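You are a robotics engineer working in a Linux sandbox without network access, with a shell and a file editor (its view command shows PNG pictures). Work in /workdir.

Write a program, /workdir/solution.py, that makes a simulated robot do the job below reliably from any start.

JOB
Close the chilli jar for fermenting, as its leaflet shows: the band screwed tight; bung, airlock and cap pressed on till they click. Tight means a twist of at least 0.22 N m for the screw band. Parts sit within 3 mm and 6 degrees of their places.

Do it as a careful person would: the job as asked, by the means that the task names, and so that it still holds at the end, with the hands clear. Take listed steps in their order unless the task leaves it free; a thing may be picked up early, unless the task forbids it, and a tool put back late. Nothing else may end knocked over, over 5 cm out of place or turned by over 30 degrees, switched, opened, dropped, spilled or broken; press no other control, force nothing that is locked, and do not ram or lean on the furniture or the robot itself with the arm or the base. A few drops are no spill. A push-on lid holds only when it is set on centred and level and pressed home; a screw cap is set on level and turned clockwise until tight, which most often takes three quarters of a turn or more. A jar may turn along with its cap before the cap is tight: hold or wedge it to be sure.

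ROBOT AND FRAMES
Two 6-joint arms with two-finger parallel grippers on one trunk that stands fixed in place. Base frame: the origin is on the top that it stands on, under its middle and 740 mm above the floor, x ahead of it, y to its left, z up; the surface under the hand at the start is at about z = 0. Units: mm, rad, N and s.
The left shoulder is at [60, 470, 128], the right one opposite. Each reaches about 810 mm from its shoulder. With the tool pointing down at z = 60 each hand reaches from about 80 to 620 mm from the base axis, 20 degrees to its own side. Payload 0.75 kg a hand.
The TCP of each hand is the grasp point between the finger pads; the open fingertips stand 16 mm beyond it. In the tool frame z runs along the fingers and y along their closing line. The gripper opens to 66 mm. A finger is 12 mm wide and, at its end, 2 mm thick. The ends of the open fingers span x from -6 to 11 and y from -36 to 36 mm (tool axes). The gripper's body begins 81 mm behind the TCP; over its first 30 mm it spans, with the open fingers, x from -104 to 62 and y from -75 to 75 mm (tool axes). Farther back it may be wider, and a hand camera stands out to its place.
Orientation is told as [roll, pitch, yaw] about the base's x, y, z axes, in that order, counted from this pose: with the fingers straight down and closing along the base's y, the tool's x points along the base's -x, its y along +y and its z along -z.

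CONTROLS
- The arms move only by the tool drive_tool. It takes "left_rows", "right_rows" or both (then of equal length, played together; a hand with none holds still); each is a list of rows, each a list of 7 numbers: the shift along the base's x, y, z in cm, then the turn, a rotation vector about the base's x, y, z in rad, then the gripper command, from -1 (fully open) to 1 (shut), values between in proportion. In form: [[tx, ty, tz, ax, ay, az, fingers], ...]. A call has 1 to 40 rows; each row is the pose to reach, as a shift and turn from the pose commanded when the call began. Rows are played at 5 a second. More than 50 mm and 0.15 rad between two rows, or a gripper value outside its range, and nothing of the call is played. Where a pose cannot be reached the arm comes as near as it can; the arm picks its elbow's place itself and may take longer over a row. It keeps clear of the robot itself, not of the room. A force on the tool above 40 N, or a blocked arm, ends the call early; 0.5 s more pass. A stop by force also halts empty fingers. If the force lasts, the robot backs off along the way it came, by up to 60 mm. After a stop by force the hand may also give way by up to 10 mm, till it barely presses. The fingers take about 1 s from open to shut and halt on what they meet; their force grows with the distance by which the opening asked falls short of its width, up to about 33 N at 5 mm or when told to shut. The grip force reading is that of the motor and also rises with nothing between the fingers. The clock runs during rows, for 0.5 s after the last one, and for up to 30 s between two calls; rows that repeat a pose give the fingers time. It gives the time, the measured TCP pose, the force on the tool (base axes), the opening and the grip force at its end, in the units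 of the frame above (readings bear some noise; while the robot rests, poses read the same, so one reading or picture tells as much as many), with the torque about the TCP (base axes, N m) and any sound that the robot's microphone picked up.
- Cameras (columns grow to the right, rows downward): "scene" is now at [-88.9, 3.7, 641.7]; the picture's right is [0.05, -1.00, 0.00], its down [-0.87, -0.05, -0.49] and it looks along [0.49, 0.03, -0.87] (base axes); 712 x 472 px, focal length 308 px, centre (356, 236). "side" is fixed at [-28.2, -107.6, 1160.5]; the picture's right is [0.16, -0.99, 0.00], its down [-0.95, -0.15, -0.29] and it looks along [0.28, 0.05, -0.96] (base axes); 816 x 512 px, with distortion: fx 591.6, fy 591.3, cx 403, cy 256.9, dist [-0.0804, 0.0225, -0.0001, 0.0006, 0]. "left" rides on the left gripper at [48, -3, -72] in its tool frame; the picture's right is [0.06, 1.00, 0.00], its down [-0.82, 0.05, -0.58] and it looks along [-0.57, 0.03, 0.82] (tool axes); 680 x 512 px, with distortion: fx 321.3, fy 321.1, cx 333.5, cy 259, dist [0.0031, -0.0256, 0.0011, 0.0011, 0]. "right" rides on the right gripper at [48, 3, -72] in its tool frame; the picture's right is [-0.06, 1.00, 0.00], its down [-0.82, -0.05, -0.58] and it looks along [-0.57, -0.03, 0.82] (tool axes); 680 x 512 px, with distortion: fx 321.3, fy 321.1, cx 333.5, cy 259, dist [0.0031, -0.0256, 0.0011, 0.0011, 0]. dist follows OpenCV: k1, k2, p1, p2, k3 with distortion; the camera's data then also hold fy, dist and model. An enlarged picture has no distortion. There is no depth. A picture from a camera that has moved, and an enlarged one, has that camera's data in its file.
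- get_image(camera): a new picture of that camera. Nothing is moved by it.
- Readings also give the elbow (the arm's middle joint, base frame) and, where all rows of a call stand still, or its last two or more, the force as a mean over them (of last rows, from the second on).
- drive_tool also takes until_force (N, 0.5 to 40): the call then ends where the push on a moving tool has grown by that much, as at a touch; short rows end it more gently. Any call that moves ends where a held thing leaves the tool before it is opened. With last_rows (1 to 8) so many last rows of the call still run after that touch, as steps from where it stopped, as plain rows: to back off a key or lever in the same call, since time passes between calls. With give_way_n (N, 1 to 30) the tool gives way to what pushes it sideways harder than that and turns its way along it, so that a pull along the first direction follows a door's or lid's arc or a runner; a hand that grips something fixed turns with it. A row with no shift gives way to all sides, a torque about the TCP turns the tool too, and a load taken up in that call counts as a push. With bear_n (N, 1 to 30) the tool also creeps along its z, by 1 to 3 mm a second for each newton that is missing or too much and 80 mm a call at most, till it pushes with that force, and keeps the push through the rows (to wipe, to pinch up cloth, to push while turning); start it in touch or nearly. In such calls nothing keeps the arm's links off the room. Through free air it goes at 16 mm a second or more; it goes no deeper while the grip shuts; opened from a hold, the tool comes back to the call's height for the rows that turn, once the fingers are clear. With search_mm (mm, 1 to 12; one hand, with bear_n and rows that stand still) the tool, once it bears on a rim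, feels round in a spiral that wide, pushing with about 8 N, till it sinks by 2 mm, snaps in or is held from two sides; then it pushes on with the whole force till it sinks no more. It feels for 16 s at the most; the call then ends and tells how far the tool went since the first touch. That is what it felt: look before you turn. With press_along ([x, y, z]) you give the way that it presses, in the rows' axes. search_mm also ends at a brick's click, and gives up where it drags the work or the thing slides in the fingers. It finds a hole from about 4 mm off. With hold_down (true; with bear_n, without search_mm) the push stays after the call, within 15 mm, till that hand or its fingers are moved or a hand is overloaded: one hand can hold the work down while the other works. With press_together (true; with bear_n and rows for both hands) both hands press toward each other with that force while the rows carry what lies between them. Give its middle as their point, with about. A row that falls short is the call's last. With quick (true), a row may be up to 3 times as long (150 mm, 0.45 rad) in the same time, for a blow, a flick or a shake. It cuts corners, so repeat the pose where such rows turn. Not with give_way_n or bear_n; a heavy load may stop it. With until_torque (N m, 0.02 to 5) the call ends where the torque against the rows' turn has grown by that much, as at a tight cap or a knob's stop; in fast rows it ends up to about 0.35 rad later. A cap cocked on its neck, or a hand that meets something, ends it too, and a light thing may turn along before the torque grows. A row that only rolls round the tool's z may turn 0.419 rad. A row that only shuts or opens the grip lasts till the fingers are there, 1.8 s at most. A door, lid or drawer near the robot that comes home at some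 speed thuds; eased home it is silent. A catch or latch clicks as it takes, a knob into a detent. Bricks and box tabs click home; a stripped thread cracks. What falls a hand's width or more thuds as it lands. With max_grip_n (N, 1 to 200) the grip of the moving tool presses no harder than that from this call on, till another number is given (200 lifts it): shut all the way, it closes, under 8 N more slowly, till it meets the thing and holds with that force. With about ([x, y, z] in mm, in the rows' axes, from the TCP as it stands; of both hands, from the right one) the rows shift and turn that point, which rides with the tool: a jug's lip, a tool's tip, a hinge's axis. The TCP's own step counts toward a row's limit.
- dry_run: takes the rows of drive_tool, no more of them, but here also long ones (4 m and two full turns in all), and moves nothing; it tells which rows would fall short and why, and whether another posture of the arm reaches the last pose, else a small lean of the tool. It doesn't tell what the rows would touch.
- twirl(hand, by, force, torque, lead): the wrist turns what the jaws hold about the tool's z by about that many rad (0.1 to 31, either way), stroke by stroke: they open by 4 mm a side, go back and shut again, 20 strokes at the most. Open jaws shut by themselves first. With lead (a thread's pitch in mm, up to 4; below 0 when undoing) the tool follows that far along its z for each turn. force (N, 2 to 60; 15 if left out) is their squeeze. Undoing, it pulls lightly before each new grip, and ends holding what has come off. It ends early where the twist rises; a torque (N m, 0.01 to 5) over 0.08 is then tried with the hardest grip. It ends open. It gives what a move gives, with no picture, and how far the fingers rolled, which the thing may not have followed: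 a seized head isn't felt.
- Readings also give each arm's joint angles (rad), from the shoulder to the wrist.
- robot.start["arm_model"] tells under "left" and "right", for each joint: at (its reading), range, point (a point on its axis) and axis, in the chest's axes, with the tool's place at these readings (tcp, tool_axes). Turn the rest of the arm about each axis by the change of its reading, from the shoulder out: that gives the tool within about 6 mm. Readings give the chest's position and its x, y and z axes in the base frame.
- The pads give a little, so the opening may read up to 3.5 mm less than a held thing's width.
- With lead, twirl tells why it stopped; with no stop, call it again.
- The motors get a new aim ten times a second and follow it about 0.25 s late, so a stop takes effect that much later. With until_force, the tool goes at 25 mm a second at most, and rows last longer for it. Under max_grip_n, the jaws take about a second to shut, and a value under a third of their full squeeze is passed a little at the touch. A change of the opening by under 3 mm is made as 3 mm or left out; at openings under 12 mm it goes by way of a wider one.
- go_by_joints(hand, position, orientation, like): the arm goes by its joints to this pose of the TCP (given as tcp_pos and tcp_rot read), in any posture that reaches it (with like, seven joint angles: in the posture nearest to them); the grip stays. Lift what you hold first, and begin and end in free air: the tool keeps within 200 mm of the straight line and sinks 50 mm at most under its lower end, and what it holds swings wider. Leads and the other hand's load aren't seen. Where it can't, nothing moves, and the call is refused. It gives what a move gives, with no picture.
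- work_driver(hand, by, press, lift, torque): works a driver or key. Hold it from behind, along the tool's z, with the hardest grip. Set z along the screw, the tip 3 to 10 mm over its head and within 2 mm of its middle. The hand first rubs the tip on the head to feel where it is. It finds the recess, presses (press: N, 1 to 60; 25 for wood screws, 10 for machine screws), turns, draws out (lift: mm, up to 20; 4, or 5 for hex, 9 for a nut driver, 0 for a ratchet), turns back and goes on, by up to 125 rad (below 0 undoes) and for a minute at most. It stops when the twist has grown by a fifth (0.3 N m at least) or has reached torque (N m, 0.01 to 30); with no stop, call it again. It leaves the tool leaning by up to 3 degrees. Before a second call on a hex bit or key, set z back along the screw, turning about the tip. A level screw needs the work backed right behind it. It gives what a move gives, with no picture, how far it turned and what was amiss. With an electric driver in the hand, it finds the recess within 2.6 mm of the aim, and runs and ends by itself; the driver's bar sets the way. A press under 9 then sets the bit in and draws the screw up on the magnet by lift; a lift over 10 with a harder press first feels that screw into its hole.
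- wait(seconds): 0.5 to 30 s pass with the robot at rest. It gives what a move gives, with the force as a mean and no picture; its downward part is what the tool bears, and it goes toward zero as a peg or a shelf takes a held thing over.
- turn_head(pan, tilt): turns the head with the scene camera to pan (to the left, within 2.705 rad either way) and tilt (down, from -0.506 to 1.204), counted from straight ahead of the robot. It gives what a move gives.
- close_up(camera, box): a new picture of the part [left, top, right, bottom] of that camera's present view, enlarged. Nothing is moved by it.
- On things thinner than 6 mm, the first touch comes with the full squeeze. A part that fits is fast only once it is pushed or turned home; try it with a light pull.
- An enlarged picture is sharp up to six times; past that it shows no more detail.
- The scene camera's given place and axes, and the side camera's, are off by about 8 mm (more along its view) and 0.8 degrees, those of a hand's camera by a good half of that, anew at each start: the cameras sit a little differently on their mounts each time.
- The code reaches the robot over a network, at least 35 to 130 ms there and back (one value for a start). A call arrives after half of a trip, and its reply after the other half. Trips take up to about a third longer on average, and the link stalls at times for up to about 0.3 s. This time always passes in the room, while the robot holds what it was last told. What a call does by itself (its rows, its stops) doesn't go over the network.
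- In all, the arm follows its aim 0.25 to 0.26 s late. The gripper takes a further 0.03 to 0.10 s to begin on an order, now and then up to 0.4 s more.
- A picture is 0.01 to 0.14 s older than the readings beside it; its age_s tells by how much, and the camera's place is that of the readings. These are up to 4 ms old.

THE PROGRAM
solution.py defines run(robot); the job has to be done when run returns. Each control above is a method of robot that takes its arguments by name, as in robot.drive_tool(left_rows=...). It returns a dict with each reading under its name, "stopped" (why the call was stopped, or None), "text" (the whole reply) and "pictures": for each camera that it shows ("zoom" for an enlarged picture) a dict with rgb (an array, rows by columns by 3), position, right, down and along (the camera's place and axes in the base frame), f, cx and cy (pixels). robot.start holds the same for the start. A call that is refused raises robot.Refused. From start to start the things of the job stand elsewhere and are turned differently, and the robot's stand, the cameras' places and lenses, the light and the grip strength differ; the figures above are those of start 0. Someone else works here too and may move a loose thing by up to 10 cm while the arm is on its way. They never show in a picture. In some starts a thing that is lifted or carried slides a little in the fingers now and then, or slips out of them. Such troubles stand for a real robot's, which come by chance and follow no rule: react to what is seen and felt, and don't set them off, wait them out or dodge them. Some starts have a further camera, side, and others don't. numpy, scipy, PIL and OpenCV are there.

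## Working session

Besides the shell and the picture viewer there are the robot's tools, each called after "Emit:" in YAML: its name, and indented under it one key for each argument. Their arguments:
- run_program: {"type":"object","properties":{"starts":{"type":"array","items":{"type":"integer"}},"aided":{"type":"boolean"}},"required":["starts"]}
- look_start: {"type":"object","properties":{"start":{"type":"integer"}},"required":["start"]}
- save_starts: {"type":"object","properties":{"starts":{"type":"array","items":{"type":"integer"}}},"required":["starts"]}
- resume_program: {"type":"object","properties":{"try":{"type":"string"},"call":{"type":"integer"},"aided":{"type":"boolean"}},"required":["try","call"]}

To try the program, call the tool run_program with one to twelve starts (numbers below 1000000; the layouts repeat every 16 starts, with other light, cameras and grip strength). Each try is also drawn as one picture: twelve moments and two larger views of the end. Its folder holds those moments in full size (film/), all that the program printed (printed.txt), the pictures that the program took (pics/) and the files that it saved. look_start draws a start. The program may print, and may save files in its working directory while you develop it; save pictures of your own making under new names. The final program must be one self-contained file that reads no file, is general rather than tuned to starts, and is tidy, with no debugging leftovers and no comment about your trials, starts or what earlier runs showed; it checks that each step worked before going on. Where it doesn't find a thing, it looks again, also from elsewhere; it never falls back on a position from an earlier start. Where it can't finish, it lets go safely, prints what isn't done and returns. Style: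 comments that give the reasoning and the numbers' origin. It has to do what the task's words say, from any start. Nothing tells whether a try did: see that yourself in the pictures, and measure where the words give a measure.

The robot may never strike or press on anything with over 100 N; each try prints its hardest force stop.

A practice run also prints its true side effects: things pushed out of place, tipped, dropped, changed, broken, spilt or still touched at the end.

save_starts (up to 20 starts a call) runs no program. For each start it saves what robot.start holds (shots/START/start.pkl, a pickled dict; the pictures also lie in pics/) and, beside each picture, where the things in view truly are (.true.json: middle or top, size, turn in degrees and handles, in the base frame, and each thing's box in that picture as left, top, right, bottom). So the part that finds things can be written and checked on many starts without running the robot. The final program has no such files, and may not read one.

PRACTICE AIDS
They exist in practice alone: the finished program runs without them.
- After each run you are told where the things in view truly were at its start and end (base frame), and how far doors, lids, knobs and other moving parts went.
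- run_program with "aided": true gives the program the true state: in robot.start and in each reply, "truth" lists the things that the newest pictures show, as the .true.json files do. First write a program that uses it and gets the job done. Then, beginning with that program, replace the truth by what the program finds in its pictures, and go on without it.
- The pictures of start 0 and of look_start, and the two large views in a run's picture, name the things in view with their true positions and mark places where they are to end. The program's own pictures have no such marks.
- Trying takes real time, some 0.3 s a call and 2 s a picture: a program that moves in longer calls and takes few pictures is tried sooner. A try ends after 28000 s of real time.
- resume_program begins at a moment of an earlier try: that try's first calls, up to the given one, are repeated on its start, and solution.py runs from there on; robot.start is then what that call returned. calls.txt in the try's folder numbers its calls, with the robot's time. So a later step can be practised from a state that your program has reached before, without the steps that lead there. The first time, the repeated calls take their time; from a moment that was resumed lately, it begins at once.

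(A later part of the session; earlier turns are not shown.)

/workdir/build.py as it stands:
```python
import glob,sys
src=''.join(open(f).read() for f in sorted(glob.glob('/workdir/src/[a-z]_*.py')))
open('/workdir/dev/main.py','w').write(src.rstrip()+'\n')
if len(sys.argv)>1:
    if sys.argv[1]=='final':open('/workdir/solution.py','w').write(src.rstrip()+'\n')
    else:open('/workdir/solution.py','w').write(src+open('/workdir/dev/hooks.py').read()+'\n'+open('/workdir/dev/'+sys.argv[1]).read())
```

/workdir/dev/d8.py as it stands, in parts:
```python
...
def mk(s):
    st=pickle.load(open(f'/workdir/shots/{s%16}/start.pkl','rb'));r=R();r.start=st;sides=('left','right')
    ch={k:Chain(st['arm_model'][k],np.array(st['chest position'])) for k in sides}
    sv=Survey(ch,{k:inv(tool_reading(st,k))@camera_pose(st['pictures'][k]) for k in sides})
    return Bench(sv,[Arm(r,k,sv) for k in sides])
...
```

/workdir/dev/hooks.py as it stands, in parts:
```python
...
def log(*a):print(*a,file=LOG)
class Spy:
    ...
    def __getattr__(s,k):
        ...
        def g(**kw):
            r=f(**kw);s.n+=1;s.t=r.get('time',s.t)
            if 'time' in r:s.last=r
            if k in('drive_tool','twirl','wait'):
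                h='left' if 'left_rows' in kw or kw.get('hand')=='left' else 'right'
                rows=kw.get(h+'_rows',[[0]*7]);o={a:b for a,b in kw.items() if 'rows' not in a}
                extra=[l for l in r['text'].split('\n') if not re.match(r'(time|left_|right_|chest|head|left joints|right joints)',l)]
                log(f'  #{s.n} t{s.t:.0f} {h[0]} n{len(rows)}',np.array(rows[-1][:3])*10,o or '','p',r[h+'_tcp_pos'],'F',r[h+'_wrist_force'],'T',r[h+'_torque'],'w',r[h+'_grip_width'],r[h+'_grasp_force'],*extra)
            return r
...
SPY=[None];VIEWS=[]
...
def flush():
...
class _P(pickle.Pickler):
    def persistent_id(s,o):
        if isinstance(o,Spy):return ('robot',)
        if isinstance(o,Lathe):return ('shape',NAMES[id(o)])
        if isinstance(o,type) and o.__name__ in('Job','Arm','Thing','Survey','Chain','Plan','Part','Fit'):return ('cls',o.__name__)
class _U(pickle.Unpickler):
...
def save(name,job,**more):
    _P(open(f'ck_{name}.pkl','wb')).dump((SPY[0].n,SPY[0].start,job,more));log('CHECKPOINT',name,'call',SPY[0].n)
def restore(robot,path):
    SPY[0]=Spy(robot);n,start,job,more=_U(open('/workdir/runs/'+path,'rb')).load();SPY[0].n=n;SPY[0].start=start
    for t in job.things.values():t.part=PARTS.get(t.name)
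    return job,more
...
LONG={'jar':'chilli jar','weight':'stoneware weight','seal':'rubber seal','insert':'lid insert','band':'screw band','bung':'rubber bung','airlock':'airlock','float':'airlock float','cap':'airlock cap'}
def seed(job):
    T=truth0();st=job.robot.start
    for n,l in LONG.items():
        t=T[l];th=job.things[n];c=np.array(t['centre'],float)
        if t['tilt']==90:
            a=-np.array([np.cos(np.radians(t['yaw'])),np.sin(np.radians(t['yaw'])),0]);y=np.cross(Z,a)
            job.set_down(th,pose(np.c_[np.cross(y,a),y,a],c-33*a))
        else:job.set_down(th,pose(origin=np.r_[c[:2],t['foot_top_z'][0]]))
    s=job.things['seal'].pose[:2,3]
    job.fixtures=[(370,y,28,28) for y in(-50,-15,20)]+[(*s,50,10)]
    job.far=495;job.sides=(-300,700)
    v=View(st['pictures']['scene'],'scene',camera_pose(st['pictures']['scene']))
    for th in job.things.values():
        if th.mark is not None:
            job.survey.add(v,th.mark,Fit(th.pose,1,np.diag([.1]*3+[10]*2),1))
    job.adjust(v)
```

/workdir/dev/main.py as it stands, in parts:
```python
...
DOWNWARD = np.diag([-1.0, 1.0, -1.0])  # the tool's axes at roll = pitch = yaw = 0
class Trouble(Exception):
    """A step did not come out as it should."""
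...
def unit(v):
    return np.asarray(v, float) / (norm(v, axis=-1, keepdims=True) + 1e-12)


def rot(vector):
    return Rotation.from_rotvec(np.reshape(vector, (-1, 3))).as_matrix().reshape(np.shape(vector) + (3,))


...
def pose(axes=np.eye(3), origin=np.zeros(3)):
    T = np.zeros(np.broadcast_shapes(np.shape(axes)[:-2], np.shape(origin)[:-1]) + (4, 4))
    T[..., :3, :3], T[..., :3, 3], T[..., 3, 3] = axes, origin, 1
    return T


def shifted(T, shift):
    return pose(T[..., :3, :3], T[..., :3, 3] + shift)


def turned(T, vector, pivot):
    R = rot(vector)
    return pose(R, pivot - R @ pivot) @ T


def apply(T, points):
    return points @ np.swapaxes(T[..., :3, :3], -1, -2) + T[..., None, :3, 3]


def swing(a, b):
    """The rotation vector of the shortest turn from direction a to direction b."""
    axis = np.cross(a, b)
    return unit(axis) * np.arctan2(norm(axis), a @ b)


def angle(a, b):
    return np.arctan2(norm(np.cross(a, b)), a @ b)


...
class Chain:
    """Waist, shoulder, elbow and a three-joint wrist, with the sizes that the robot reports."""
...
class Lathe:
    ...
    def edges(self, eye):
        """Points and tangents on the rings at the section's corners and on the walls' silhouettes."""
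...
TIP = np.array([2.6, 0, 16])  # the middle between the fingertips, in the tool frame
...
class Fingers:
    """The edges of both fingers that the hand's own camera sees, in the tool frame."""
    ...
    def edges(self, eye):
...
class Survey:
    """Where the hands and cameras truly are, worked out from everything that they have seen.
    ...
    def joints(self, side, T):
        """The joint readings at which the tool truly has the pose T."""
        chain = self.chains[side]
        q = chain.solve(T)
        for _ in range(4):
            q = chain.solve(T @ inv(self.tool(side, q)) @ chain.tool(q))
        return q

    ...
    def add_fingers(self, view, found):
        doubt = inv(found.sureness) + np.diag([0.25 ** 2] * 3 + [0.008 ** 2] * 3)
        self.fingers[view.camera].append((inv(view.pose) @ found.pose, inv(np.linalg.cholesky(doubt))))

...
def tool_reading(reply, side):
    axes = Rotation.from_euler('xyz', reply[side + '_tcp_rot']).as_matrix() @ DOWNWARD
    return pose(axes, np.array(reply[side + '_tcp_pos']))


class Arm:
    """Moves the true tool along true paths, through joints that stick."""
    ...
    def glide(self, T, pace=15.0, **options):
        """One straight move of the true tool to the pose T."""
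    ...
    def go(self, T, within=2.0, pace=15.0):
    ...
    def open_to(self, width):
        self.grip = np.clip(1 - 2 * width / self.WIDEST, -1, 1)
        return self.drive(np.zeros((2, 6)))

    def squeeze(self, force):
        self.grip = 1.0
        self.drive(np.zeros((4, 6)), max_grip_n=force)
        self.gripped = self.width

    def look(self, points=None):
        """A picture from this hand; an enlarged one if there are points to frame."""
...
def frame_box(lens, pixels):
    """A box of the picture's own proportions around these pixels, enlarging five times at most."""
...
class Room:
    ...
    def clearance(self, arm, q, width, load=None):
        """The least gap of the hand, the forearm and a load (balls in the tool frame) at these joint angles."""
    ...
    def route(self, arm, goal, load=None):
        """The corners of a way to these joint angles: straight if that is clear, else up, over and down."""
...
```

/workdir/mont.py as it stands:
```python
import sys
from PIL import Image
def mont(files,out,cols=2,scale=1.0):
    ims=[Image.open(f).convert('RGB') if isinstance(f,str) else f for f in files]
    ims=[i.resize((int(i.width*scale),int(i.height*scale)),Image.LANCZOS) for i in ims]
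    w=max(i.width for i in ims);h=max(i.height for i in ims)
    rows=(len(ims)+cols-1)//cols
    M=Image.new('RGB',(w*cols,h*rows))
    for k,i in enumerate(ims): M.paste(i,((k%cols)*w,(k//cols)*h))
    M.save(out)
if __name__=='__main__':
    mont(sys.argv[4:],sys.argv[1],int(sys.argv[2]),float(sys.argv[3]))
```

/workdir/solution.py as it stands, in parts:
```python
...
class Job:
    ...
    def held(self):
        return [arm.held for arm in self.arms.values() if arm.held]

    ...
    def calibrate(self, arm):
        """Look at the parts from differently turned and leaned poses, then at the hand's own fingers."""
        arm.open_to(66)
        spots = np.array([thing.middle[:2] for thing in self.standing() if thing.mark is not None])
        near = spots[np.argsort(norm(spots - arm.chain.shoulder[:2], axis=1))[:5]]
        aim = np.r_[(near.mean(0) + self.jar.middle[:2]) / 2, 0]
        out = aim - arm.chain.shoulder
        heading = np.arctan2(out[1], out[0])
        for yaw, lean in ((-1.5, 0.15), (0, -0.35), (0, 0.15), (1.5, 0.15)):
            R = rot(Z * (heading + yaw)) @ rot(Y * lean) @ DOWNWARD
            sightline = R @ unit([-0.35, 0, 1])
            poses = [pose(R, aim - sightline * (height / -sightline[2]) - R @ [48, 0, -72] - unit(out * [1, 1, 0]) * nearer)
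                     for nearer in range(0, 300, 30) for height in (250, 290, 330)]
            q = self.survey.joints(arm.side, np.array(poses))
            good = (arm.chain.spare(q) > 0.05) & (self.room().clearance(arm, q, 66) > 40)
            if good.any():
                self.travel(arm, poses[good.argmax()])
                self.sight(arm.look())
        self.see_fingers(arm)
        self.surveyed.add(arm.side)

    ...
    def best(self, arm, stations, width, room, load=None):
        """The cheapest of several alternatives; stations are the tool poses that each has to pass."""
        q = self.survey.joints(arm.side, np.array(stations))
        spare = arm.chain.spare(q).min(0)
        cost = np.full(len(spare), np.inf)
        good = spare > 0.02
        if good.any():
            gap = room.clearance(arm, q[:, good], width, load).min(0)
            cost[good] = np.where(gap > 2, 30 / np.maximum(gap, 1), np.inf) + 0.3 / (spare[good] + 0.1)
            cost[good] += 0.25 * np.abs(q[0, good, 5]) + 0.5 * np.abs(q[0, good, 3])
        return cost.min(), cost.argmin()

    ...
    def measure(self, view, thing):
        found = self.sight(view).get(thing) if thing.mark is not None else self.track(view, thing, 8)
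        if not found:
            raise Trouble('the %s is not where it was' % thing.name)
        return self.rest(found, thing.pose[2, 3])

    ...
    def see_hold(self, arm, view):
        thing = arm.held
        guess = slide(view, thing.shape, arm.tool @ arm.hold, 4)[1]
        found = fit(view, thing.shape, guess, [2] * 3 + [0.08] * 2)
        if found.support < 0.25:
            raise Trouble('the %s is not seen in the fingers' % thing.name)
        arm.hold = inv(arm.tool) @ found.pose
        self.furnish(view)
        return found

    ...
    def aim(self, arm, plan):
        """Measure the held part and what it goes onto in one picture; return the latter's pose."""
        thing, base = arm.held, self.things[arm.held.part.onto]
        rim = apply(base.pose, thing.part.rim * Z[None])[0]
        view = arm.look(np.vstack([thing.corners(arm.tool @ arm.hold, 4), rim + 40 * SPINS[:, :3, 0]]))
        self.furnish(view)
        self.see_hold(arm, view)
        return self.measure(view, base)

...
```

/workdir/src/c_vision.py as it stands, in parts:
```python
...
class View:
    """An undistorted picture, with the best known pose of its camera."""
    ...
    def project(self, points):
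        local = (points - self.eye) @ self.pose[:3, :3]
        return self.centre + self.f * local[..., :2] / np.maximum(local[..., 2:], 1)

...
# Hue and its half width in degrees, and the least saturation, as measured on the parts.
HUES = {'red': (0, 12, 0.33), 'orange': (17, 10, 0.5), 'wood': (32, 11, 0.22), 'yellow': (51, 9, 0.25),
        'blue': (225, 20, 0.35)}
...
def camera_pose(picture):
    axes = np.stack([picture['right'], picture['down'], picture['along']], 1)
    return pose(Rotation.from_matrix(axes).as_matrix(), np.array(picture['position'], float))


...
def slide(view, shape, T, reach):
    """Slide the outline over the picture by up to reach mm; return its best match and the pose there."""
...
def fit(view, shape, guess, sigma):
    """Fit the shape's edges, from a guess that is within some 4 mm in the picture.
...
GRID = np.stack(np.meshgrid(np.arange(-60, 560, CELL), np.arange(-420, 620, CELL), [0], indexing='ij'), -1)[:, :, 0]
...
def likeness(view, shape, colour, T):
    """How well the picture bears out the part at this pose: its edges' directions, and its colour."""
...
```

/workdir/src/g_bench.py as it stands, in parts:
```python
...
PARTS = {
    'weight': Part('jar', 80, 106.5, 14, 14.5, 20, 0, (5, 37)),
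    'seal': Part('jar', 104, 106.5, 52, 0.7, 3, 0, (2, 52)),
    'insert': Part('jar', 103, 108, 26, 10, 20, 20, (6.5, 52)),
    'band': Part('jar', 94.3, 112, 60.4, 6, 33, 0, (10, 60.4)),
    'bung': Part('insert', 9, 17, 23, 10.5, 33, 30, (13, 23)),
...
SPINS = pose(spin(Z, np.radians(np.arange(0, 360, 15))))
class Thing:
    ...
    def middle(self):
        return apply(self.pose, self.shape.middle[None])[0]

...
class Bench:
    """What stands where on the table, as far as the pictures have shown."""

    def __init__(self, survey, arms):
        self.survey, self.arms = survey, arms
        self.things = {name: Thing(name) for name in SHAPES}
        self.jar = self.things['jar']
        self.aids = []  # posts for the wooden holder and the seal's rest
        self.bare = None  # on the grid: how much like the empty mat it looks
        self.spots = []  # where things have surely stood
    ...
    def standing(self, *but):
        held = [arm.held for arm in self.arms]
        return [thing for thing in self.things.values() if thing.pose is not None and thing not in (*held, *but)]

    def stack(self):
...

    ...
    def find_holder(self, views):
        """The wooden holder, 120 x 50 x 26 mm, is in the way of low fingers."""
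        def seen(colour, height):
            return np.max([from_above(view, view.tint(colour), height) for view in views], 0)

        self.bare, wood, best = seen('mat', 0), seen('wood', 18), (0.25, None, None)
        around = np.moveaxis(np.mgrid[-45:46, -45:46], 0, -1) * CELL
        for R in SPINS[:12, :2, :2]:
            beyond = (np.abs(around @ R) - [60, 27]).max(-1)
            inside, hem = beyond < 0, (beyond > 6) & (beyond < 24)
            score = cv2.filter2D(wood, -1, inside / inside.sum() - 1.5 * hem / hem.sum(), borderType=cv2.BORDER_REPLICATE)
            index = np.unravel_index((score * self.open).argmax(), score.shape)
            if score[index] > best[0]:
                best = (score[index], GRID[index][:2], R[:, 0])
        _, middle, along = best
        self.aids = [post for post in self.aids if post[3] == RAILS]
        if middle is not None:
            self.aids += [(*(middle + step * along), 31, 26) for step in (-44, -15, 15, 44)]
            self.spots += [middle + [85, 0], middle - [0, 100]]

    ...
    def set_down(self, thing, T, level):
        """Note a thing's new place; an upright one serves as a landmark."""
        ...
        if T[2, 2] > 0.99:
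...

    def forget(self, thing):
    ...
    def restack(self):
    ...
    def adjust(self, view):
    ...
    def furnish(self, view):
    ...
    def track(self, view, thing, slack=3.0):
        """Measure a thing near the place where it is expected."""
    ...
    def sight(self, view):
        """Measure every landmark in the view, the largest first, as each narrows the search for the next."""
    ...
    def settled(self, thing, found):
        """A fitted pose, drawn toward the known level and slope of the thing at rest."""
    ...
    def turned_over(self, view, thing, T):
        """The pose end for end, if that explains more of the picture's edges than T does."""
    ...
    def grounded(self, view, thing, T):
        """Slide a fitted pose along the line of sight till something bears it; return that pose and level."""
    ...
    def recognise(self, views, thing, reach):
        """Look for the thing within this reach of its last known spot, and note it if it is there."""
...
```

View /workdir/tmp/a.png

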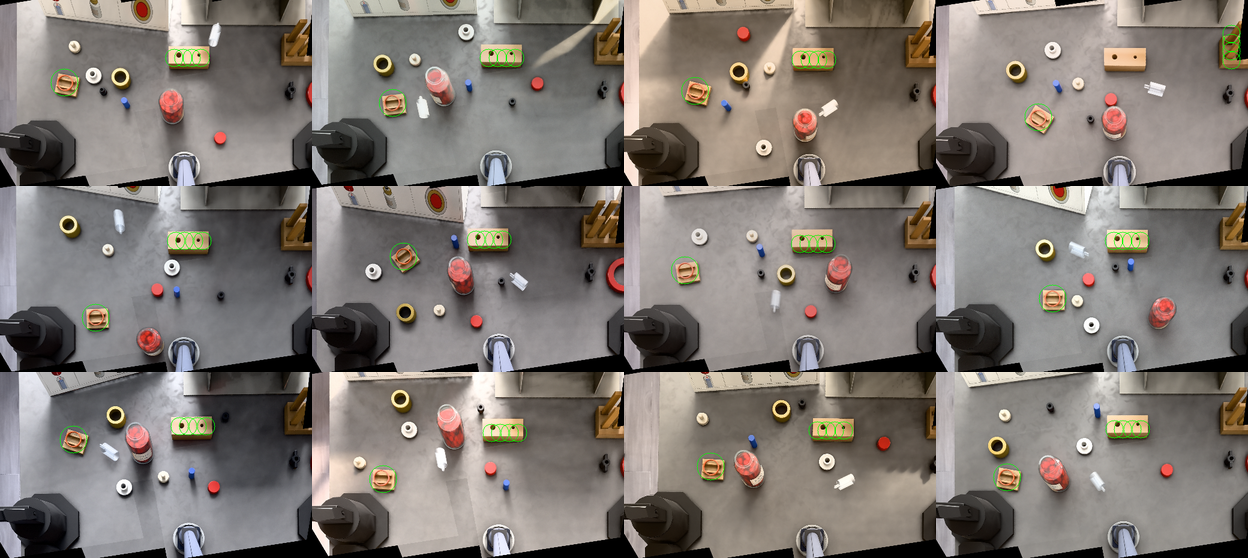

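```bash
cd /workdir && sed -i "s/'wood': (32, 11, 0.22)/'wood': (31, 13, 0.22)/" src/c_vision.py && python3 - <<'E'
p='src/g_bench.py';s=open(p).read()
s=s.replace("(score * self.open).argmax()","(score * self.open * (np.abs(GRID[..., 1]) < 270)).argmax()")
s=s.replace('''"""The wooden holder, 120 x 50 x 26 mm, is in the way of low fingers."""''','''"""A wooden holder, 120 x 50 x 26 mm, stands between the arms, in the way of low fingers."""''')
open(p,'w').write(s)
E
cat > src/h_hands.py <<'E'
# ---------------------------------------------------------------- looking, picking and putting down

Grasp = namedtuple('Grasp', 'cost arm hold width tool')  # hold: the part's pose in the tool frame


class Hands:
    """Both arms at the bench. One works at a time; the other waits above its own side."""

    def __init__(self, robot):
        self.robot, start = robot, robot.start
        sides = ('left', 'right')
        chains = {side: Chain(start['arm_model'][side], np.array(start['chest position'])) for side in sides}
        mounts = {side: inv(tool_reading(start, side)) @ camera_pose(start['pictures'][side]) for side in sides}
        self.survey = Survey(chains, mounts)
        self.arms = [Arm(robot, side, self.survey) for side in sides]
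        self.bench = Bench(self.survey, self.arms)
        self.calibrated = []

    # ---- getting about

    def travel(self, arm, T):
        load = np.c_[arm.held.corners(arm.hold), np.full(16, 2.0)] if arm.held else None
        arm.travel(self.bench.room().route(arm, self.survey.joints(arm.side, T), load))

    def park(self, arm):
        T = pose(DOWNWARD, arm.chain.shoulder + [240, 0, 190])
        if norm(arm.tool[:3, 3] - T[:3, 3]) > 60:
            self.travel(arm, T)

    def use(self, arm):
        for other in self.arms:
            if other is not arm:
                self.park(other)
        if arm not in self.calibrated:
            self.calibrate(arm)

    def calibrate(self, arm):
        """Look at the parts from differently turned and leaned poses, then at the hand's own fingers."""
        arm.open_to(66)
        spots = np.array([thing.middle[:2] for thing in self.bench.standing() if thing.mark is not None])
        near = spots[np.argsort(norm(spots - arm.chain.shoulder[:2], axis=1))[:5]]
        aim = np.r_[(near.mean(0) + self.bench.jar.middle[:2]) / 2, 0]
        out = unit((aim - arm.chain.shoulder) * [1, 1, 0])
        for yaw, lean in ((-1.5, 0.15), (0, -0.3), (0, 0.15), (1.5, 0.15)):
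            R = rot(Z * (np.arctan2(out[1], out[0]) + yaw)) @ rot(Y * lean) @ DOWNWARD
            sightline = R @ unit([-0.35, 0, 1])
            poses = np.array([pose(R, aim + sightline * height / sightline[2] - R @ HAND_CAMERA - out * nearer)
                              for nearer in (0, 30, -30, 60, -60, 90, -90, 130, -130, 180, 240) for height in (250, 290, 330)])
            q = self.survey.joints(arm.side, poses)
            good = (arm.chain.spare(q) > 0.05) & (self.bench.room().clearance(arm, q, 66) > 40)
            if good.any():
                self.travel(arm, poses[good.argmax()])
                self.bench.sight(arm.look())
        arm.open_to(30)
        fingers = Fingers(arm.width)
        view = arm.look(apply(arm.tool, fingers.edges(None)[0] * [1.2, 1.2, 1] + Z * 4))
        view.blocked[:] = 0
        found = fit(view, fingers, slide(view, fingers, arm.tool, 5)[1], [2.5] * 3 + [0.02] * 3)
        if found.support > 0.4:
            self.survey.add_fingers(view, found)
            self.bench.adjust(view)
        self.calibrated.append(arm)

    def lookout(self, arm, spot, distances=(220, 280, 350, 450)):
        """Cost and tool pose for a look at this spot from above, well clear of everything."""
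        options = [(distance / 100 + 2 * abs(lean - 0.3), R, distance) for distance in distances for lean in (0.3, 0.55, 0, -0.3)
                   for R in SPINS[::2, :3, :3] @ rot(Y * lean) @ DOWNWARD]
        poses = np.array([pose(R, spot - R @ (HAND_CAMERA + unit([-0.6, 0, 0.8]) * distance)) for _, R, distance in options])
        q = self.survey.joints(arm.side, poses)
        room, eyes = self.bench.room(), apply(poses, HAND_CAMERA[None])
        sightlines = spot + (eyes - spot) * np.linspace(0.25, 1, 12)[:, None]
        good = (arm.chain.spare(q) > 0.05) & (room.clearance(arm, q, 66) > 35) & (poses[:, 2, 3] > 90)
        cost = np.array([option[0] for option in options]) + 0.3 * np.abs(q - arm.q).sum(1)
        cost += 3 * (room.gap(sightlines, np.full(12, 10.0)) < 0) + 3 * (arm not in self.calibrated)
        return np.where(good, cost, np.inf).min(), poses[np.where(good, cost, np.inf).argmin()]

    def look_down(self, spot):
        """Bring the handiest free arm's camera over this spot."""
        cost, T, arm = min(((*self.lookout(arm, spot), arm) for arm in self.arms if not arm.held), key=lambda each: each[0])
        if cost < np.inf:
            self.use(arm)
            arm.open_to(66)
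            self.travel(arm, T)
            return arm

    # ---- finding

    def head_views(self, spots):
        """Enlarged pictures from the head, of 310 x 370 mm of the table around each spot."""
        for arm in self.arms:
            self.park(arm)
        self.robot.turn_head(pan=0.15, tilt=1.1)
        lens = self.robot.get_image(camera='scene')['pictures']['scene']
        whole, views = View(lens, 'scene', camera_pose(lens)), []
        for x, y in spots:
            corners = np.array(list(itertools.product((x - 155, x + 155), (y - 185, y + 185), [20])))
            picture = self.robot.close_up(camera='scene', box=frame_box(lens, whole.project(corners)))['pictures']['zoom']
            views.append(self.bench.furnish(View(picture, 'scene', camera_pose(picture))))
        return views

    def find(self, thing):
        """Search ever more widely for a thing whose place is not known, and look at it from near by."""
        def searches():
            if thing.former is not None:
                yield self.head_views([thing.former[:2]]), 150
            yield self.head_views(TILES), np.inf
            for spot in ([] if thing.former is None else [thing.former[:2]]) + TILES:
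                arm = self.look_down(np.r_[spot, 0])
                yield [arm.look()] if arm else [], np.inf

        for views, reach in searches():
            if self.bench.recognise(views, thing, reach) and self.inspect(thing):
                return
        raise Trouble('the %s is nowhere to be seen' % thing.name)

    def inspect(self, thing):
        """Make sure from near by that a doubtful find is the part, and of how it lies."""
        arm = not thing.sure and self.look_down(thing.middle)
        if arm:
            spot, view = thing.middle, arm.look(thing.corners(margin=35))
            self.bench.sight(view)
            self.bench.forget(thing)
            if not self.bench.recognise([view], thing, 70):
                thing.mistaken.append(spot)
        return thing.pose is not None

    def measure(self, view, thing, slack=3.0):
        """The thing's pose in this view; if it is not where it was, it is noted as moved."""
        bench = self.bench
        found = bench.sight(view).get(thing) or bench.track(view, thing, slack)
        if not found or likeness(view, thing.shape, thing.colour, found.pose) < 0.12:
            moved = bench.jar if thing.fitted else thing
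            bench.forget(moved)
            raise Trouble('the %s is not where it was' % moved.name)
        return bench.settled(thing, found)

    # ---- choosing hand and grasp

    def cheapest(self, arm, stations, width, room, load=None):
        """The cheapest of several alternatives; stations are the tool poses that each has to pass."""
        q = self.survey.joints(arm.side, np.array(stations))
        spare = arm.chain.spare(q).min(0)
        cost = np.full(len(spare), np.inf)
        good = spare > 0.02
        if good.any():
            gap = room.clearance(arm, q[:, good], width, load).min(0)
            cost[good] = np.where(gap > 2, 30 / np.maximum(gap, 1), np.inf) + 0.3 / (spare[good] + 0.1)
            cost[good] += 0.25 * np.abs(q[0, good, 5]) + 0.5 * np.abs(q[0, good, 3])
        return cost.min(), stations[0][cost.argmin()]

    def grasps(self, thing):
        """The ways to take the thing: for each arm and each lean of the tool to the part's axis, the best."""
        part, room = thing.part, self.bench.room(thing)
        slope = round(np.degrees(angle(thing.pose[:3, 2], Z)), -1)
        # The fingers close along a level line, so on a sloping part there are only two ways round.
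        starts = thing.pose @ (SPINS[::12] if 0 < slope < 180 else SPINS)
        for arm, lean in itertools.product(self.arms, range(-170, 181, 10)):
            if abs(abs(lean) - slope) > 55:
                continue
            R = rot(Y * np.radians(lean)) @ DOWNWARD
            if slope == 0 and abs(lean) <= part.lean:
                width, tip = part.width, Z * (part.grip + 0.06 * abs(lean))
            else:
                width, tip = part.waist[1], Z * part.waist[0] + R[:, 2] * min(thing.shape.height / 5, 6)
                # The fingertip is 10 mm wide; leaning, its corner has to stay off the table.
                low = apply(thing.pose, tip[None])[0, 2] - thing.level - 5 * np.sin(np.radians(abs(abs(lean) - slope)))
                tip = tip - R[:, 2] * max(1.5 - low, 0)
            hold = inv(pose(R, tip - R @ TIP))
            tools = starts @ inv(hold)
            stations = [tools, tools @ pose(origin=-Z * 70), shifted(tools, Z * 35)]
            cost, tool = self.cheapest(arm, stations, opening(width), room)
            if cost < np.inf:
                cost += 0.06 * min(abs(lean), 45) + 0.01 * abs(lean) + 2 * (arm not in self.calibrated)
                yield Grasp(cost, arm, hold, width, tool)

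    def placing(self, arm, hold, width, goals, rise, room):
        """Cost and tool pose for setting a part, held so, at the best of these goals."""
        tools = goals @ inv(hold)
        return self.cheapest(arm, [tools, shifted(tools, Z * rise)], min(width + 8, 66), room)

    # ---- picking

    def approach(self, thing, grasp):
        """Come near in two steps, measuring the thing anew at each; return the tool pose that takes it."""
        arm, tool = grasp.arm, grasp.tool
        self.use(arm)
        arm.open_to(66)
        self.travel(arm, tool @ pose(origin=-Z * 70))
        for back in (30, 17):
            view = arm.look(thing.corners(margin=8) if back < 30 else None)
            T, planned = self.measure(view, thing, back / 2), tool @ grasp.hold
            other = self.bench.turned_over(view, thing, T) if back < 30 else None
            if other is not None:
                self.bench.set_down(thing, *self.bench.grounded(view, thing, other))
                raise Trouble('the %s lies the other way round' % thing.name)
            if abs(T[2, 2]) < 0.9:
                tool = turned(tool, swing(unit(planned[:3, 2] * [1, 1, 0]), unit(T[:3, 2] * [1, 1, 0])), planned[:3, 3])
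            tool = shifted(tool, T[:3, 3] - planned[:3, 3])
            if back < 30:
                arm.open_to(opening(grasp.width))
            arm.go(tool @ pose(origin=-Z * back), back / 20)
        return tool

    def pick(self, thing, grasp):
        arm = grasp.arm
        tool = self.approach(thing, grasp)
        arm.go(tool @ pose(origin=-Z * 6), 1.5)
        arm.go(tool, 0.7)
        arm.squeeze(thing.part.squeeze)
        arm.held, arm.hold, arm.span, thing.mark = thing, grasp.hold, grasp.width, None
        arm.go(shifted(arm.tool, Z * 35), 5)

    def see_hold(self, arm, view):
        """Measure how the part really sits between the fingers."""
        thing = arm.held
        guess = slide(self.bench.furnish(view), thing.shape, arm.tool @ arm.hold, 4)[1]
        found = fit(view, thing.shape, guess, [2] * 3 + [0.08] * 2)
        if found.support < 0.25:
            raise Trouble('the %s is not seen in the fingers' % thing.name)
        arm.hold = inv(arm.tool) @ found.pose
        self.bench.furnish(view)

    def aligned(self, arm, tool, origin, axis=Z):
        """The tool pose near this one that puts the held part's origin and axis here."""
        T = tool @ arm.hold
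        return shifted(turned(tool, swing(T[:3, 2], axis), T[:3, 3]), origin - T[:3, 3])

    def let_go(self, arm, gap=6):
        arm.held.pose = arm.tool @ arm.hold
        arm.held = None
        arm.open_to(arm.span + gap)


HAND_CAMERA = np.array([48.0, 0, -72])  # in the tool frame
TILES = list(itertools.product((150, 380), (115, 400, -170)))  # middles of overlapping pictures of the table


def opening(width):
    return min(width + 18, Arm.WIDEST)


E
rm src/h_job.py; cat > src/i_job.py <<'E'
# ---------------------------------------------------------------- the job

class Job(Hands):
    def look_round(self):
        bench = self.bench
        bench.spots = [arm.chain.shoulder[:2] * [7, 0.5] for arm in self.arms]
        views = self.head_views(TILES)
        bench.spots = []
        bench.find_holder(views)
        things = sorted(bench.things.values(), key=lambda thing: -thing.shape.radius)
        for thing in things:
            bench.recognise(views, thing, np.inf)
        self.use(min(self.arms, key=lambda arm: norm(arm.chain.shoulder - bench.jar.middle + 40 * Y * 0)))
        bench.find_holder([bench.furnish(view) for view in views])
        for thing in things:
            if thing.pose is None or not self.inspect(thing):
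                self.find(thing)

    def seating(self, thing, arm, hold, width):
        """Cost and tool pose for seating the part, held so."""
        part, bench = thing.part, self.bench
        if angle(hold[:3, 2], -Z) > np.radians(part.lean + 8) or width != part.width:
            return np.inf, None
        goals = shifted(SPINS, bench.things[part.onto].pose[:3, 3] + Z * part.seat)
        return self.placing(arm, hold, width, goals, part.rim - part.seat + 45, bench.room(thing, *bench.stack()))

    def direct(self, thing):
        """The best grasp from which the part can go straight to its seat, if there is one."""
        options = [(grasp.cost + self.seating(thing, grasp.arm, grasp.hold, grasp.width)[0], grasp) for grasp in self.grasps(thing)]
        cost, grasp = min(options, key=lambda option: option[0], default=(np.inf, None))
        return grasp if cost < np.inf else None

    def aim(self, arm):
        """Measure the held part and what it goes onto in one picture; return the latter's pose."""
        thing, base = arm.held, self.bench.things[arm.held.part.onto]
        rim = base.pose[:3, 3] + Z * thing.part.rim
        view = arm.look(np.vstack([thing.corners(arm.tool @ arm.hold, 4), rim + 40 * SPINS[:, :3, 0]]))
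        self.see_hold(arm, view)
        return self.measure(view, base)

    def bring(self, arm):
        """Carry the part to just over its seat; return the tool pose that would seat it."""
        thing = arm.held
        part, base = thing.part, self.bench.things[thing.part.onto]
        tool = self.seating(thing, arm, arm.hold, arm.span)[1]
        aside = -unit(tool[:3, 0] * [1, 1, 0]) * 18
        self.travel(arm, self.aligned(arm, tool, base.pose[:3, 3] + Z * (part.rim + 45) + aside))
        T = self.aim(arm)
        arm.go(self.aligned(arm, tool, T[:3, 3] + Z * (part.rim + 18)), 1)
        seated = self.aligned(arm, tool, T[:3, 3] + Z * part.seat)
        arm.go(shifted(seated, Z * (part.rim - part.seat + 8)), 0.8)
        arm.go(shifted(seated, Z * (part.rim - part.seat + 2)), 0.4)
        return seated
E
python3 - <<'E'
p='/workdir/dev/hooks.py';s=open(p).read()
s=s[:s.index('def seed(job)')]
s=s.replace("('Job','Arm','Thing','Survey','Chain','Plan','Part','Fit')","('Job','Bench','Arm','Thing','Survey','Chain','Grasp','Part','Fit')")
s=s.replace("if not re.match(r'(time|left_|right_|chest|head|left joints|right joints)',l)","if not re.match(r'(time|left_|right_|chest|head|left joints|right joints)',l.strip())")
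s=s.replace("for t in job.things.values():t.part=PARTS.get(t.name)","for t in job.bench.things.values():t.part=PARTS.get(t.name)")
s=s.replace("o={a:b for a,b in kw.items() if 'rows' not in a}","o={a:b for a,b in kw.items() if 'rows' not in a or a=='last_rows'}")
s=s.replace("*extra)","*extra,*[f'{a}={b}' for a,b in r.items() if not re.match('time|left|right|chest|head|text|pictures|stopped',a)])")
s=s.replace("extra=[l for l in r['text'].split('\\n') if not","extra=[l for l in r['text'].split('\\n') if 'allow a turn' not in l and not")
s+='''
_tr=Trouble.__init__
def _ti(self,*a):Exception.__init__(self,*a);log('TROUBLE',*a)
Trouble.__init__=_ti
def state(job):
    for t in job.bench.things.values():log('   ',t.name,None if t.pose is None else (t.pose[:3,3].round(1),t.pose[:3,2].round(2)),t.level,t.sure,t.fitted)
'''
open(p,'w').write(s)
E
cat > dev/x3.py <<'E'
def get(job,name):
    b=job.bench;th=b.things[name]
    for k in range(4):
        try:
            for t in (b.jar,th):
                if t.pose is None:job.find(t)
            arm=next((a for a in job.arms if a.held),None)
            if not arm:
                g=job.direct(th);log('grasp',g.arm.side,g.cost,np.degrees(angle(g.hold[:3,2],-Z)));job.pick(th,g);arm=g.arm;save(name+'_held',job)
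            seated=job.bring(arm);save(name+'_over',job,seated=seated);return arm,th,seated
        except Trouble:pass
def lower(arm,seated,steps,**k):
    for dz in steps:
        arm.glide(shifted(seated,Z*dz),5,**k);log('lower',dz,(arm.tool-seated)[:3,3])
def check(job,arm,th):
    arm.go(arm.tool@pose(origin=-Z*40),4);arm.open_to(66)
    v=arm.look(th.corners(margin=22));job.bench.sight(v);f=job.bench.track(v,th)
    if f:log('CHECK',th.name,f.pose[:3,3]-job.bench.jar.pose[:3,3],np.degrees(f.pose[:3,2]))
    th.fitted=True;job.bench.restack();save(th.name,job)
def run(robot):
    SPY[0]=robot=Spy(robot);job=Job(robot)
    try:
        job.look_round();state(job);save('round',job)
        arm,th,seated=get(job,'weight');lower(arm,seated,(18,8,3,1,-1,-3));job.let_go(arm,5);check(job,arm,th)
        arm,th,seated=get(job,'seal');lower(arm,seated,(3,1.5,0.5));job.let_go(arm,8);check(job,arm,th)
        arm,th,seated=get(job,'insert');lower(arm,seated,(4,2,0,-2,-4));job.let_go(arm,8);check(job,arm,th)
        arm,th,seated=get(job,'band');lower(arm,seated,(14,10,7,4,2,0));save('band_on',job,seated=seated)
    except Exception:traceback.print_exc();log(traceback.format_exc())
    flush()
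E
python3 build.py x3.py; cat dev/fake.py
```

```text
# kinematic stand-in for quick offline checks of the planning code
import sys,os,pickle,numpy as np
sys.path.insert(0,'/workdir');os.makedirs('/workdir/tmp/x_start0',exist_ok=True);os.chdir('/workdir/tmp/x_start0')
import solution as S,time
class R:
    start=pickle.load(open('/workdir/shots/0/start.pkl','rb'));Refused=ValueError
S.SPY[0]=r=S.Spy(R());job=S.Job(r);S.seed(job)
for n in S.PARTS:
    th=job.things[n];t=time.time()
    if n in('bung','airlock','float','cap'):
        b=job.things[th.part.onto];b.pose=S.shifted(job.jar.pose,S.Z*{'insert':103,'bung':112,'airlock':114}[b.name]);b.fitted=True
    p=job.seat_plan(th);print(n,round(time.time()-t,2),p and (round(p.cost,1),p.arm.side,job.survey.joints(p.arm.side,p.pick),job.survey.joints(p.arm.side,p.place)))
    if p:t=time.time();print('   ',len(job.room().route(p.arm,job.survey.joints(p.arm.side,p.pick@S.pose(origin=-S.Z*75)))),round(time.time()-t,2))
```

Emit:
run_program:
  starts: [0,6]

```text
start 0: the program ran to its end; ended at 135 s after 95 calls; force stops 0; side effects: none; picture: runs/010_start0/film.png
truly, at the start (base frame, mm): chilli jar middle [244.0, 145.0, 53.0], turned 110.0 degrees; stoneware weight middle [338.0, 231.0, 11.0], turned -140.0 degrees; rubber seal middle [140.0, 297.0, 18.0], turned 55.0 degrees; lid insert middle [382.0, 151.0, 9.0], turned -54.0 degrees; airlock float middle [292.0, -2.0, 18.0], turned -159.0 degrees; screw band middle [383.0, 362.0, 10.0], turned -52.0 degrees; rubber bung middle [447.0, -39.0, 9.0], turned 165.0 degrees; airlock middle [201.0, -90.0, 16.0], turned -40.0 degrees; airlock cap middle [203.0, 41.0, 7.0], turned -119.0 degrees; oak stave middle [377.0, -425.0, 49.0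], turned 180.0 degrees; fermenting jar leaflet middle [614.0, 255.0, 133.0], turned -89.0 degrees; oak stave middle [377.0, -387.0, 49.0], turned 180.0 degrees; oak stave middle [423.0, -425.0, 49.0], turned 180.0 degrees; oak stave middle [377.0, -349.0, 49.0], turned 180.0 degrees; oak stave middle [423.0, -387.0, 49.0], turned 180.0 degrees; top hoop middle [255.0, -470.0, 7.0], turned 90.0 degrees
truly, at the end (base frame, mm): chilli jar middle [244.0, 145.0, 53.0], turned 110.0 degrees; stoneware weight middle [244.0, 146.0, 91.0], turned 130.0 degrees; rubber seal middle [138.0, 297.0, 18.0], turned 59.0 degrees; lid insert middle [382.0, 151.0, 9.0], turned -54.0 degrees; airlock float middle [292.0, -2.0, 18.0], turned -159.0 degrees; screw band middle [383.0, 362.0, 10.0], turned -52.0 degrees; rubber bung middle [447.0, -39.0, 9.0], turned 165.0 degrees; airlock middle [201.0, -90.0, 16.0], turned -40.0 degrees; airlock cap middle [203.0, 41.0, 7.0], turned -119.0 degrees; airlock holder middle [370.0, -15.0, 13.0], turned -90.0 degrees; seal rest middle [140.0, 298.0, 8.0], turned 55.0 degrees; oak stave middle [377.0, -425.0, 49.0], turned 180.0 degrees; oak stave middle [377.0, -387.0, 49.0], turned 180.0 degrees; oak stave middle [423.0, -425.0, 49.0], turned 180.0 degrees; oak stave middle [377.0, -349.0, 49.0], turned 180.0 degrees; oak stave middle [423.0, -387.0, 49.0], turned 180.0 degrees
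Traceback (most recent call last):
  File "solution.py", line 1503, in run
    arm,th,seated=get(job,'seal');lower(arm,seated,(3,1.5,0.5));job.let_go(arm,8);check(job,arm,th)
    ^^^^^^^^^^^^^
TypeError: cannot unpack non-iterable NoneType object

start 6: the program ran to its end; ended at 142 s after 97 calls; force stops 0; side effects: fj seal is still touched; picture: runs/010_start6/film.png
truly, at the start (base frame, mm): chilli jar middle [230.0, 118.0, 53.0], turned -175.0 degrees; stoneware weight middle [139.0, 200.0, 11.0], turned -132.0 degrees; rubber seal middle [312.0, 313.0, 18.0], turned 126.0 degrees; lid insert middle [269.0, 421.0, 9.0], turned -154.0 degrees; airlock float middle [360.0, 144.0, 18.0], turned -84.0 degrees; screw band middle [127.0, 309.0, 10.0], turned -40.0 degrees; rubber bung middle [232.0, -9.0, 9.0], turned 37.0 degrees; airlock middle [235.0, -63.0, 16.0], turned 51.0 degrees; airlock cap middle [101.0, 74.0, 7.0], turned -65.0 degrees; seal rest middle [312.0, 313.0, 8.0], turned 126.0 degrees; oak stave middle [377.0, -375.0, 49.0], turned 180.0 degrees; fermenting jar leaflet middle [559.0, 313.0, 133.0], turned -98.0 degrees; oak stave middle [377.0, -337.0, 49.0], turned 180.0 degrees; oak stave middle [423.0, -375.0, 49.0], turned 180.0 degrees; top hoop middle [255.0, -420.0, 7.0], turned 90.0 degrees; oak stave middle [423.0, -337.0, 49.0], turned 180.0 degrees
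truly, at the end (base frame, mm): chilli jar middle [230.0, 118.0, 53.0], turned -175.0 degrees; stoneware weight middle [229.0, 118.0, 91.0], turned 18.0 degrees; rubber seal middle [241.0, 102.0, 151.0], turned 93.0 degrees; lid insert middle [269.0, 421.0, 9.0], turned -154.0 degrees; airlock float middle [360.0, 144.0, 18.0], turned -84.0 degrees; screw band middle [127.0, 309.0, 10.0], turned -40.0 degrees; rubber bung middle [232.0, -9.0, 9.0], turned 37.0 degrees; airlock middle [235.0, -63.0, 16.0], turned 51.0 degrees; airlock cap middle [101.0, 74.0, 7.0], turned -65.0 degrees; airlock holder middle [370.0, 35.0, 13.0], turned -90.0 degrees; seal rest middle [313.0, 314.0, 8.0], turned 126.0 degrees; oak stave middle [377.0, -375.0, 49.0], turned 180.0 degrees; oak stave middle [377.0, -337.0, 49.0], turned 180.0 degrees; oak stave middle [423.0, -375.0, 49.0], turned 180.0 degrees; top hoop middle [255.0, -420.0, 7.0], turned 90.0 degrees; oak stave middle [423.0, -337.0, 49.0], turned 180.0 degrees
Traceback (most recent call last):
  File "solution.py", line 1503, in run
    arm,th,seated=get(job,'seal');lower(arm,seated,(3,1.5,0.5));job.let_go(arm,8);check(job,arm,th)
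    ^^^^^^^^^^^^^
TypeError: cannot unpack non-iterable NoneType object
```

```bash
cd /workdir; grep -n "CHECK\|TROUB\|grasp\|lower" runs/010_start0/log.txt; sed -n '/CHECKPOINT weight_over/,$p' runs/010_start0/log.txt | cut -c1-190 | grep -v "^  v.*\(jar\|band\|insert\|cap\|float\|bung\)" | head -60; echo; sed -n '/CHECKPOINT seal_held/,$p' runs/010_start6/log.txt | cut -c1-190 | head -20
```

```text
419:CHECKPOINT round call 43
420:grasp left 1.7123984777117474 0.0
436:CHECKPOINT weight_held call 56
449:CHECKPOINT weight_over call 65
451:lower 18 [-0.55  0.99 19.9 ]
453:lower 8 [ 1.41 -0.97  7.33]
455:lower 3 [0.3  0.62 3.07]
457:lower 1 [0.82 0.66 0.94]
459:lower -1 [0.83 0.47 0.93]
461:lower -3 [ 0.94 -0.23  0.59]
469:CHECK weight [ 0.21  0.3  80.6 ] [-0.04 -0.01 57.3 ]
470:CHECKPOINT weight call 76
471:grasp left 6.885055788901109 0.0
490:TROUBLE the seal has left the fingers
492:TROUBLE the seal has left the fingers
494:TROUBLE the seal has left the fingers
496:TROUBLE the seal has left the fingers
499:    arm,th,seated=get(job,'seal');lower(arm,seated,(3,1.5,0.5));job.let_go(arm,8);check(job,arm,th)
CHECKPOINT weight_over call 65
  #66 t102 l n4 [  0.34  -0.09 -13.86]  p [243.1, 138.3, 128.6] F [0.3, -1.3, 2.9] T [0.11, 0.0, -0.07] w 12.8 19.2
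lower 18 [-0.55  0.99 19.9 ]
  #67 t103 l n4 [  0.52  -1.14 -11.94]  p [245.0, 136.3, 116.0] F [-0.4, -1.8, 3.6] T [0.16, -0.03, 0.08] w 12.8 19.5
lower 8 [ 1.41 -0.97  7.33]
  #68 t104 l n2 [-3.04  0.01 -4.35]  p [243.9, 137.9, 111.7] F [1.1, -0.3, 4.1] T [0.09, 0.09, -0.05] w 12.8 19.1
lower 3 [0.3  0.62 3.07]
  #69 t105 l n2 [-0.34 -0.66 -2.54]  p [244.4, 137.9, 109.6] F [1.7, -1.1, 6.2] T [0.07, 0.15, 0.13] w 12.8 19.5
lower 1 [0.82 0.66 0.94]
  #70 t106 l n2 [-1.49 -1.01 -2.13]  p [244.4, 137.7, 109.6] F [2.9, -1.4, 10.9] T [0.2, 0.22, 0.1] w 12.8 19.3
lower -1 [0.83 0.47 0.93]
  #71 t107 l n2 [-0.26 -0.18 -3.94]  p [244.5, 137.0, 109.3] F [2.3, -0.2, 15.1] T [0.34, 0.06, 0.05] w 12.8 19.5
lower -3 [ 0.94 -0.23  0.59]
  #72 t109 l n2 [0. 0. 0.]  p [244.4, 136.9, 109.5] F [-0.2, 0.3, -1.0] T [-0.11, 0.03, -0.05] w 18.9 0.0
  #73 t110 l n4 [ 0.64 -1.31 50.8 ]  p [241.9, 138.6, 142.0] F [-0.1, 0.3, -5.4] T [-0.05, -0.11, 0.1] w 18.9 0.0
  #74 t111 l n2 [ 2.97 -0.35  7.69]  p [244.1, 136.3, 150.3] F [0.8, -1.5, -3.6] T [0.04, 0.11, -0.01] w 18.9 0.2
  #75 t113 l n2 [0. 0. 0.]  p [245.1, 135.6, 152.5] F [2.7, -4.1, -1.1] T [0.07, 0.09, -0.05] w 65.9 0.0
  v76 weight sup 0.54 sh 1.00 at [241.  146.5  80.7] ax [-0.  -0.  57.3] d [-0.3  0.6  0.8]
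CHECK weight [ 0.21  0.3  80.6 ] [-0.04 -0.01 57.3 ]
CHECKPOINT weight call 76
grasp left 6.885055788901109 0.0
  #77 t114 l n2 [0. 0. 0.]  p [245.0, 135.6, 152.7] F [1.9, -3.4, -1.1] T [0.05, 0.08, -0.09] w 65.9 0.1
  #78 t116 l n5 [-68.42  90.8  -23.28]  p [178.4, 224.9, 137.0] F [2.7, -7.0, 1.0] T [0.08, 0.0, 0.07] w 65.9 0.2
  #79 t117 l n5 [-37.84  63.82 -35.16]  p [139.3, 288.7, 103.1] F [2.6, -4.6, 1.8] T [0.13, -0.03, 0.07] w 65.9 0.2
  v80 seal sup 0.59 sh 1.00 at [136.  297.2  16.3] ax [ 1.3  0.1 57.3] d [ 0.4 -0.   0.3]
  #81 t119 l n4 [  2.11   0.89 -43.15]  p [139.8, 289.0, 63.0] F [-0.6, -1.0, 4.4] T [0.12, 0.07, -0.06] w 65.9 0.1
  v82 seal sup 0.62 sh 1.00 at [135.6 297.8  16.6] ax [-0.1 -0.  57.3] d [-0.   0.1  0.9]
  #83 t120 l n2 [0. 0. 0.]  p [139.7, 289.2, 62.5] F [-0.3, 0.3, 3.5] T [0.07, 0.09, -0.06] w 65.9 0.1
  #84 t121 l n2 [ -1.85  -0.32 -12.57]  p [139.6, 289.4, 50.5] F [1.9, -0.5, 3.5] T [0.06, 0.08, -0.05] w 65.9 0.2
  #85 t122 l n2 [ -0.46  -0.25 -10.64]  p [137.9, 288.5, 40.5] F [1.5, -0.6, 3.5] T [0.08, 0.06, -0.04] w 65.9 0.1
  #86 t123 l n2 [ 2.3   1.15 -6.67]  p [138.4, 289.8, 33.8] F [-0.9, -1.7, 3.4] T [0.09, 0.01, 0.04] w 65.9 0.1
  #87 t124 l n2 [ 1.44 -5.64  3.57]  p [139.2, 290.5, 32.6] F [-0.6, 5.4, -0.8] T [-0.03, 0.04, -0.04] w 65.9 0.0
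  #88 t125 l n2 [ 1.52 -2.52  4.81]  p [139.3, 287.4, 35.3] F [-1.8, 0.2, -4.9] T [-0.04, -0.09, 0.05] w 65.9 0.0
  #89 t126 l n2 [-4.37  8.26 -8.56]  p [140.4, 289.6, 32.4] F [1.1, -0.5, 2.4] T [0.01, 0.08, -0.07] w 65.9 0.1
  #90 t127 l n2 [-1.32 -2.02  4.85]  p [139.0, 288.7, 35.0] F [2.8, -5.0, -1.5] T [-0.02, -0.06, 0.01] w 65.9 0.0
  #91 t129 l n4 [0. 0. 0.] {'max_grip_n': 3} p [137.6, 288.9, 35.3] F [0.8, -1.9, 0.3] T [-0.02, -0.12, -0.05] w 35.5 1.8
  #92 t131 l n4 [ 1.67 -3.04 39.61]  p [137.5, 291.1, 70.8] F [-0.1, -0.1, -4.5] T [-0.07, 0.07, 0.03] w 15.4 0.0
TROUBLE the seal has left the fingers
  #93 t133 l n7 [  65.2  -101.11   90.63]  p [200.5, 186.2, 162.2] F [-2.5, 7.1, -3.2] T [-0.11, 0.01, -0.05] w 0.0 25.8
TROUBLE the seal has left the fingers
  #94 t134 l n5 [ 52.89 -63.16   6.8 ]  p [254.4, 123.5, 166.9] F [-4.8, 8.0, -3.0] T [-0.1, 0.06, -0.09] w 0.0 25.6
TROUBLE the seal has left the fingers
  #95 t135 l n3 [-5.34 -2.38  8.37]  p [253.5, 122.1, 167.6] F [0.8, 1.4, -5.3] T [-0.06, -0.14, -0.09] w 0.0 26.1
TROUBLE the seal has left the fingers
Traceback (most recent call last):
  File "solution.py", line 1503, in run
    arm,th,seated=get(job,'seal');lower(arm,seated,(3,1.5,0.5));job.let_go(arm,8);check(job,arm,th)
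    ^^^^^^^^^^^^^
TypeError: cannot unpack non-iterable NoneType object


CHECKPOINT seal_held call 88
  #89 t136 l n8 [ -36.07 -148.38   83.26]  p [277.3, 159.7, 157.1] F [-3.6, 7.6, -2.6] T [-0.08, -0.07, -0.09] w 25.0 4.0
  #90 t137 l n5 [-42.91 -65.56  12.65]  p [236.2, 95.5, 167.2] F [-3.0, 8.1, -2.7] T [-0.12, -0.01, -0.09] w 25.0 3.5
  v91 seal sup 0.16 sh 0.67 at [240.6 107.9 149.4] ax [ 0.  -2.1 57.3] d [ 0.5 -0.8 -0.1]
TROUBLE the seal is not seen in the fingers
  #92 t139 l n3 [-0.54 -1.92  2.29]  p [236.3, 92.9, 170.2] F [-3.6, 8.7, -2.7] T [-0.09, -0.08, -0.04] w 25.0 3.1
  v93 seal sup 0.15 sh 0.67 at [238.7 104.3 152.1] ax [-0.  -2.8 57.2] d [ 0.6  0.2 -0.7]
TROUBLE the seal is not seen in the fingers
  #94 t140 l n3 [-0.92  4.01  1.92]  p [236.2, 92.9, 168.6] F [4.2, -8.1, 1.2] T [0.07, 0.06, 0.0] w 25.0 4.3
  v95 seal sup 0.15 sh 0.67 at [238.6 103.9 150.6] ax [ 0.9 -2.1 57.2] d [ 0.1 -0.1 -0.9]
TROUBLE the seal is not seen in the fingers
  #96 t142 l n3 [-0.84  1.66  1.27]  p [236.9, 94.9, 168.2] F [5.5, -9.1, 1.7] T [0.06, 0.09, -0.05] w 25.0 3.7
  v97 seal sup 0.16 sh 0.67 at [239.8 106.7 150.8] ax [ 1.9 -1.6 57.2] d [ 1.5  0.7 -0.3]
TROUBLE the seal is not seen in the fingers
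Traceback (most recent call last):
  File "solution.py", line 1503, in run
    arm,th,seated=get(job,'seal');lower(arm,seated,(3,1.5,0.5));job.let_go(arm,8);check(job,arm,th)
    ^^^^^^^^^^^^^
TypeError: cannot unpack non-iterable NoneType object
```

```bash
cd /workdir && python3 mont.py tmp/a.png 2 1 runs/010_start0/v/082.jpg runs/010_start0/v/076.jpg runs/010_start6/v/091.jpg runs/010_start0/v/0{59,60,61}.jpg 2>/dev/null || (ls runs/010_start0/v | tr '\n' ' '; python3 mont.py tmp/a.png 2 1 runs/010_start0/v/082.jpg runs/010_start0/v/076.jpg runs/010_start6/v/091.jpg runs/010_start0/v/080.jpg)
```

```text
003.jpg 003.pkl 004.jpg 004.pkl 005.jpg 005.pkl 006.jpg 006.pkl 007.jpg 007.pkl 008.jpg 008.pkl 009.jpg 009.pkl 013.jpg 013.pkl 016.jpg 016.pkl 018.jpg 018.pkl 021.jpg 021.pkl 023.jpg 023.pkl 027.jpg 027.pkl 031.jpg 031.pkl 035.jpg 035.pkl 039.jpg 039.pkl 043.jpg 043.pkl 047.jpg 047.pkl 049.jpg 049.pkl 059.jpg 059.pkl 076.jpg 076.pkl 080.jpg 080.pkl 082.jpg 082.pkl 
```

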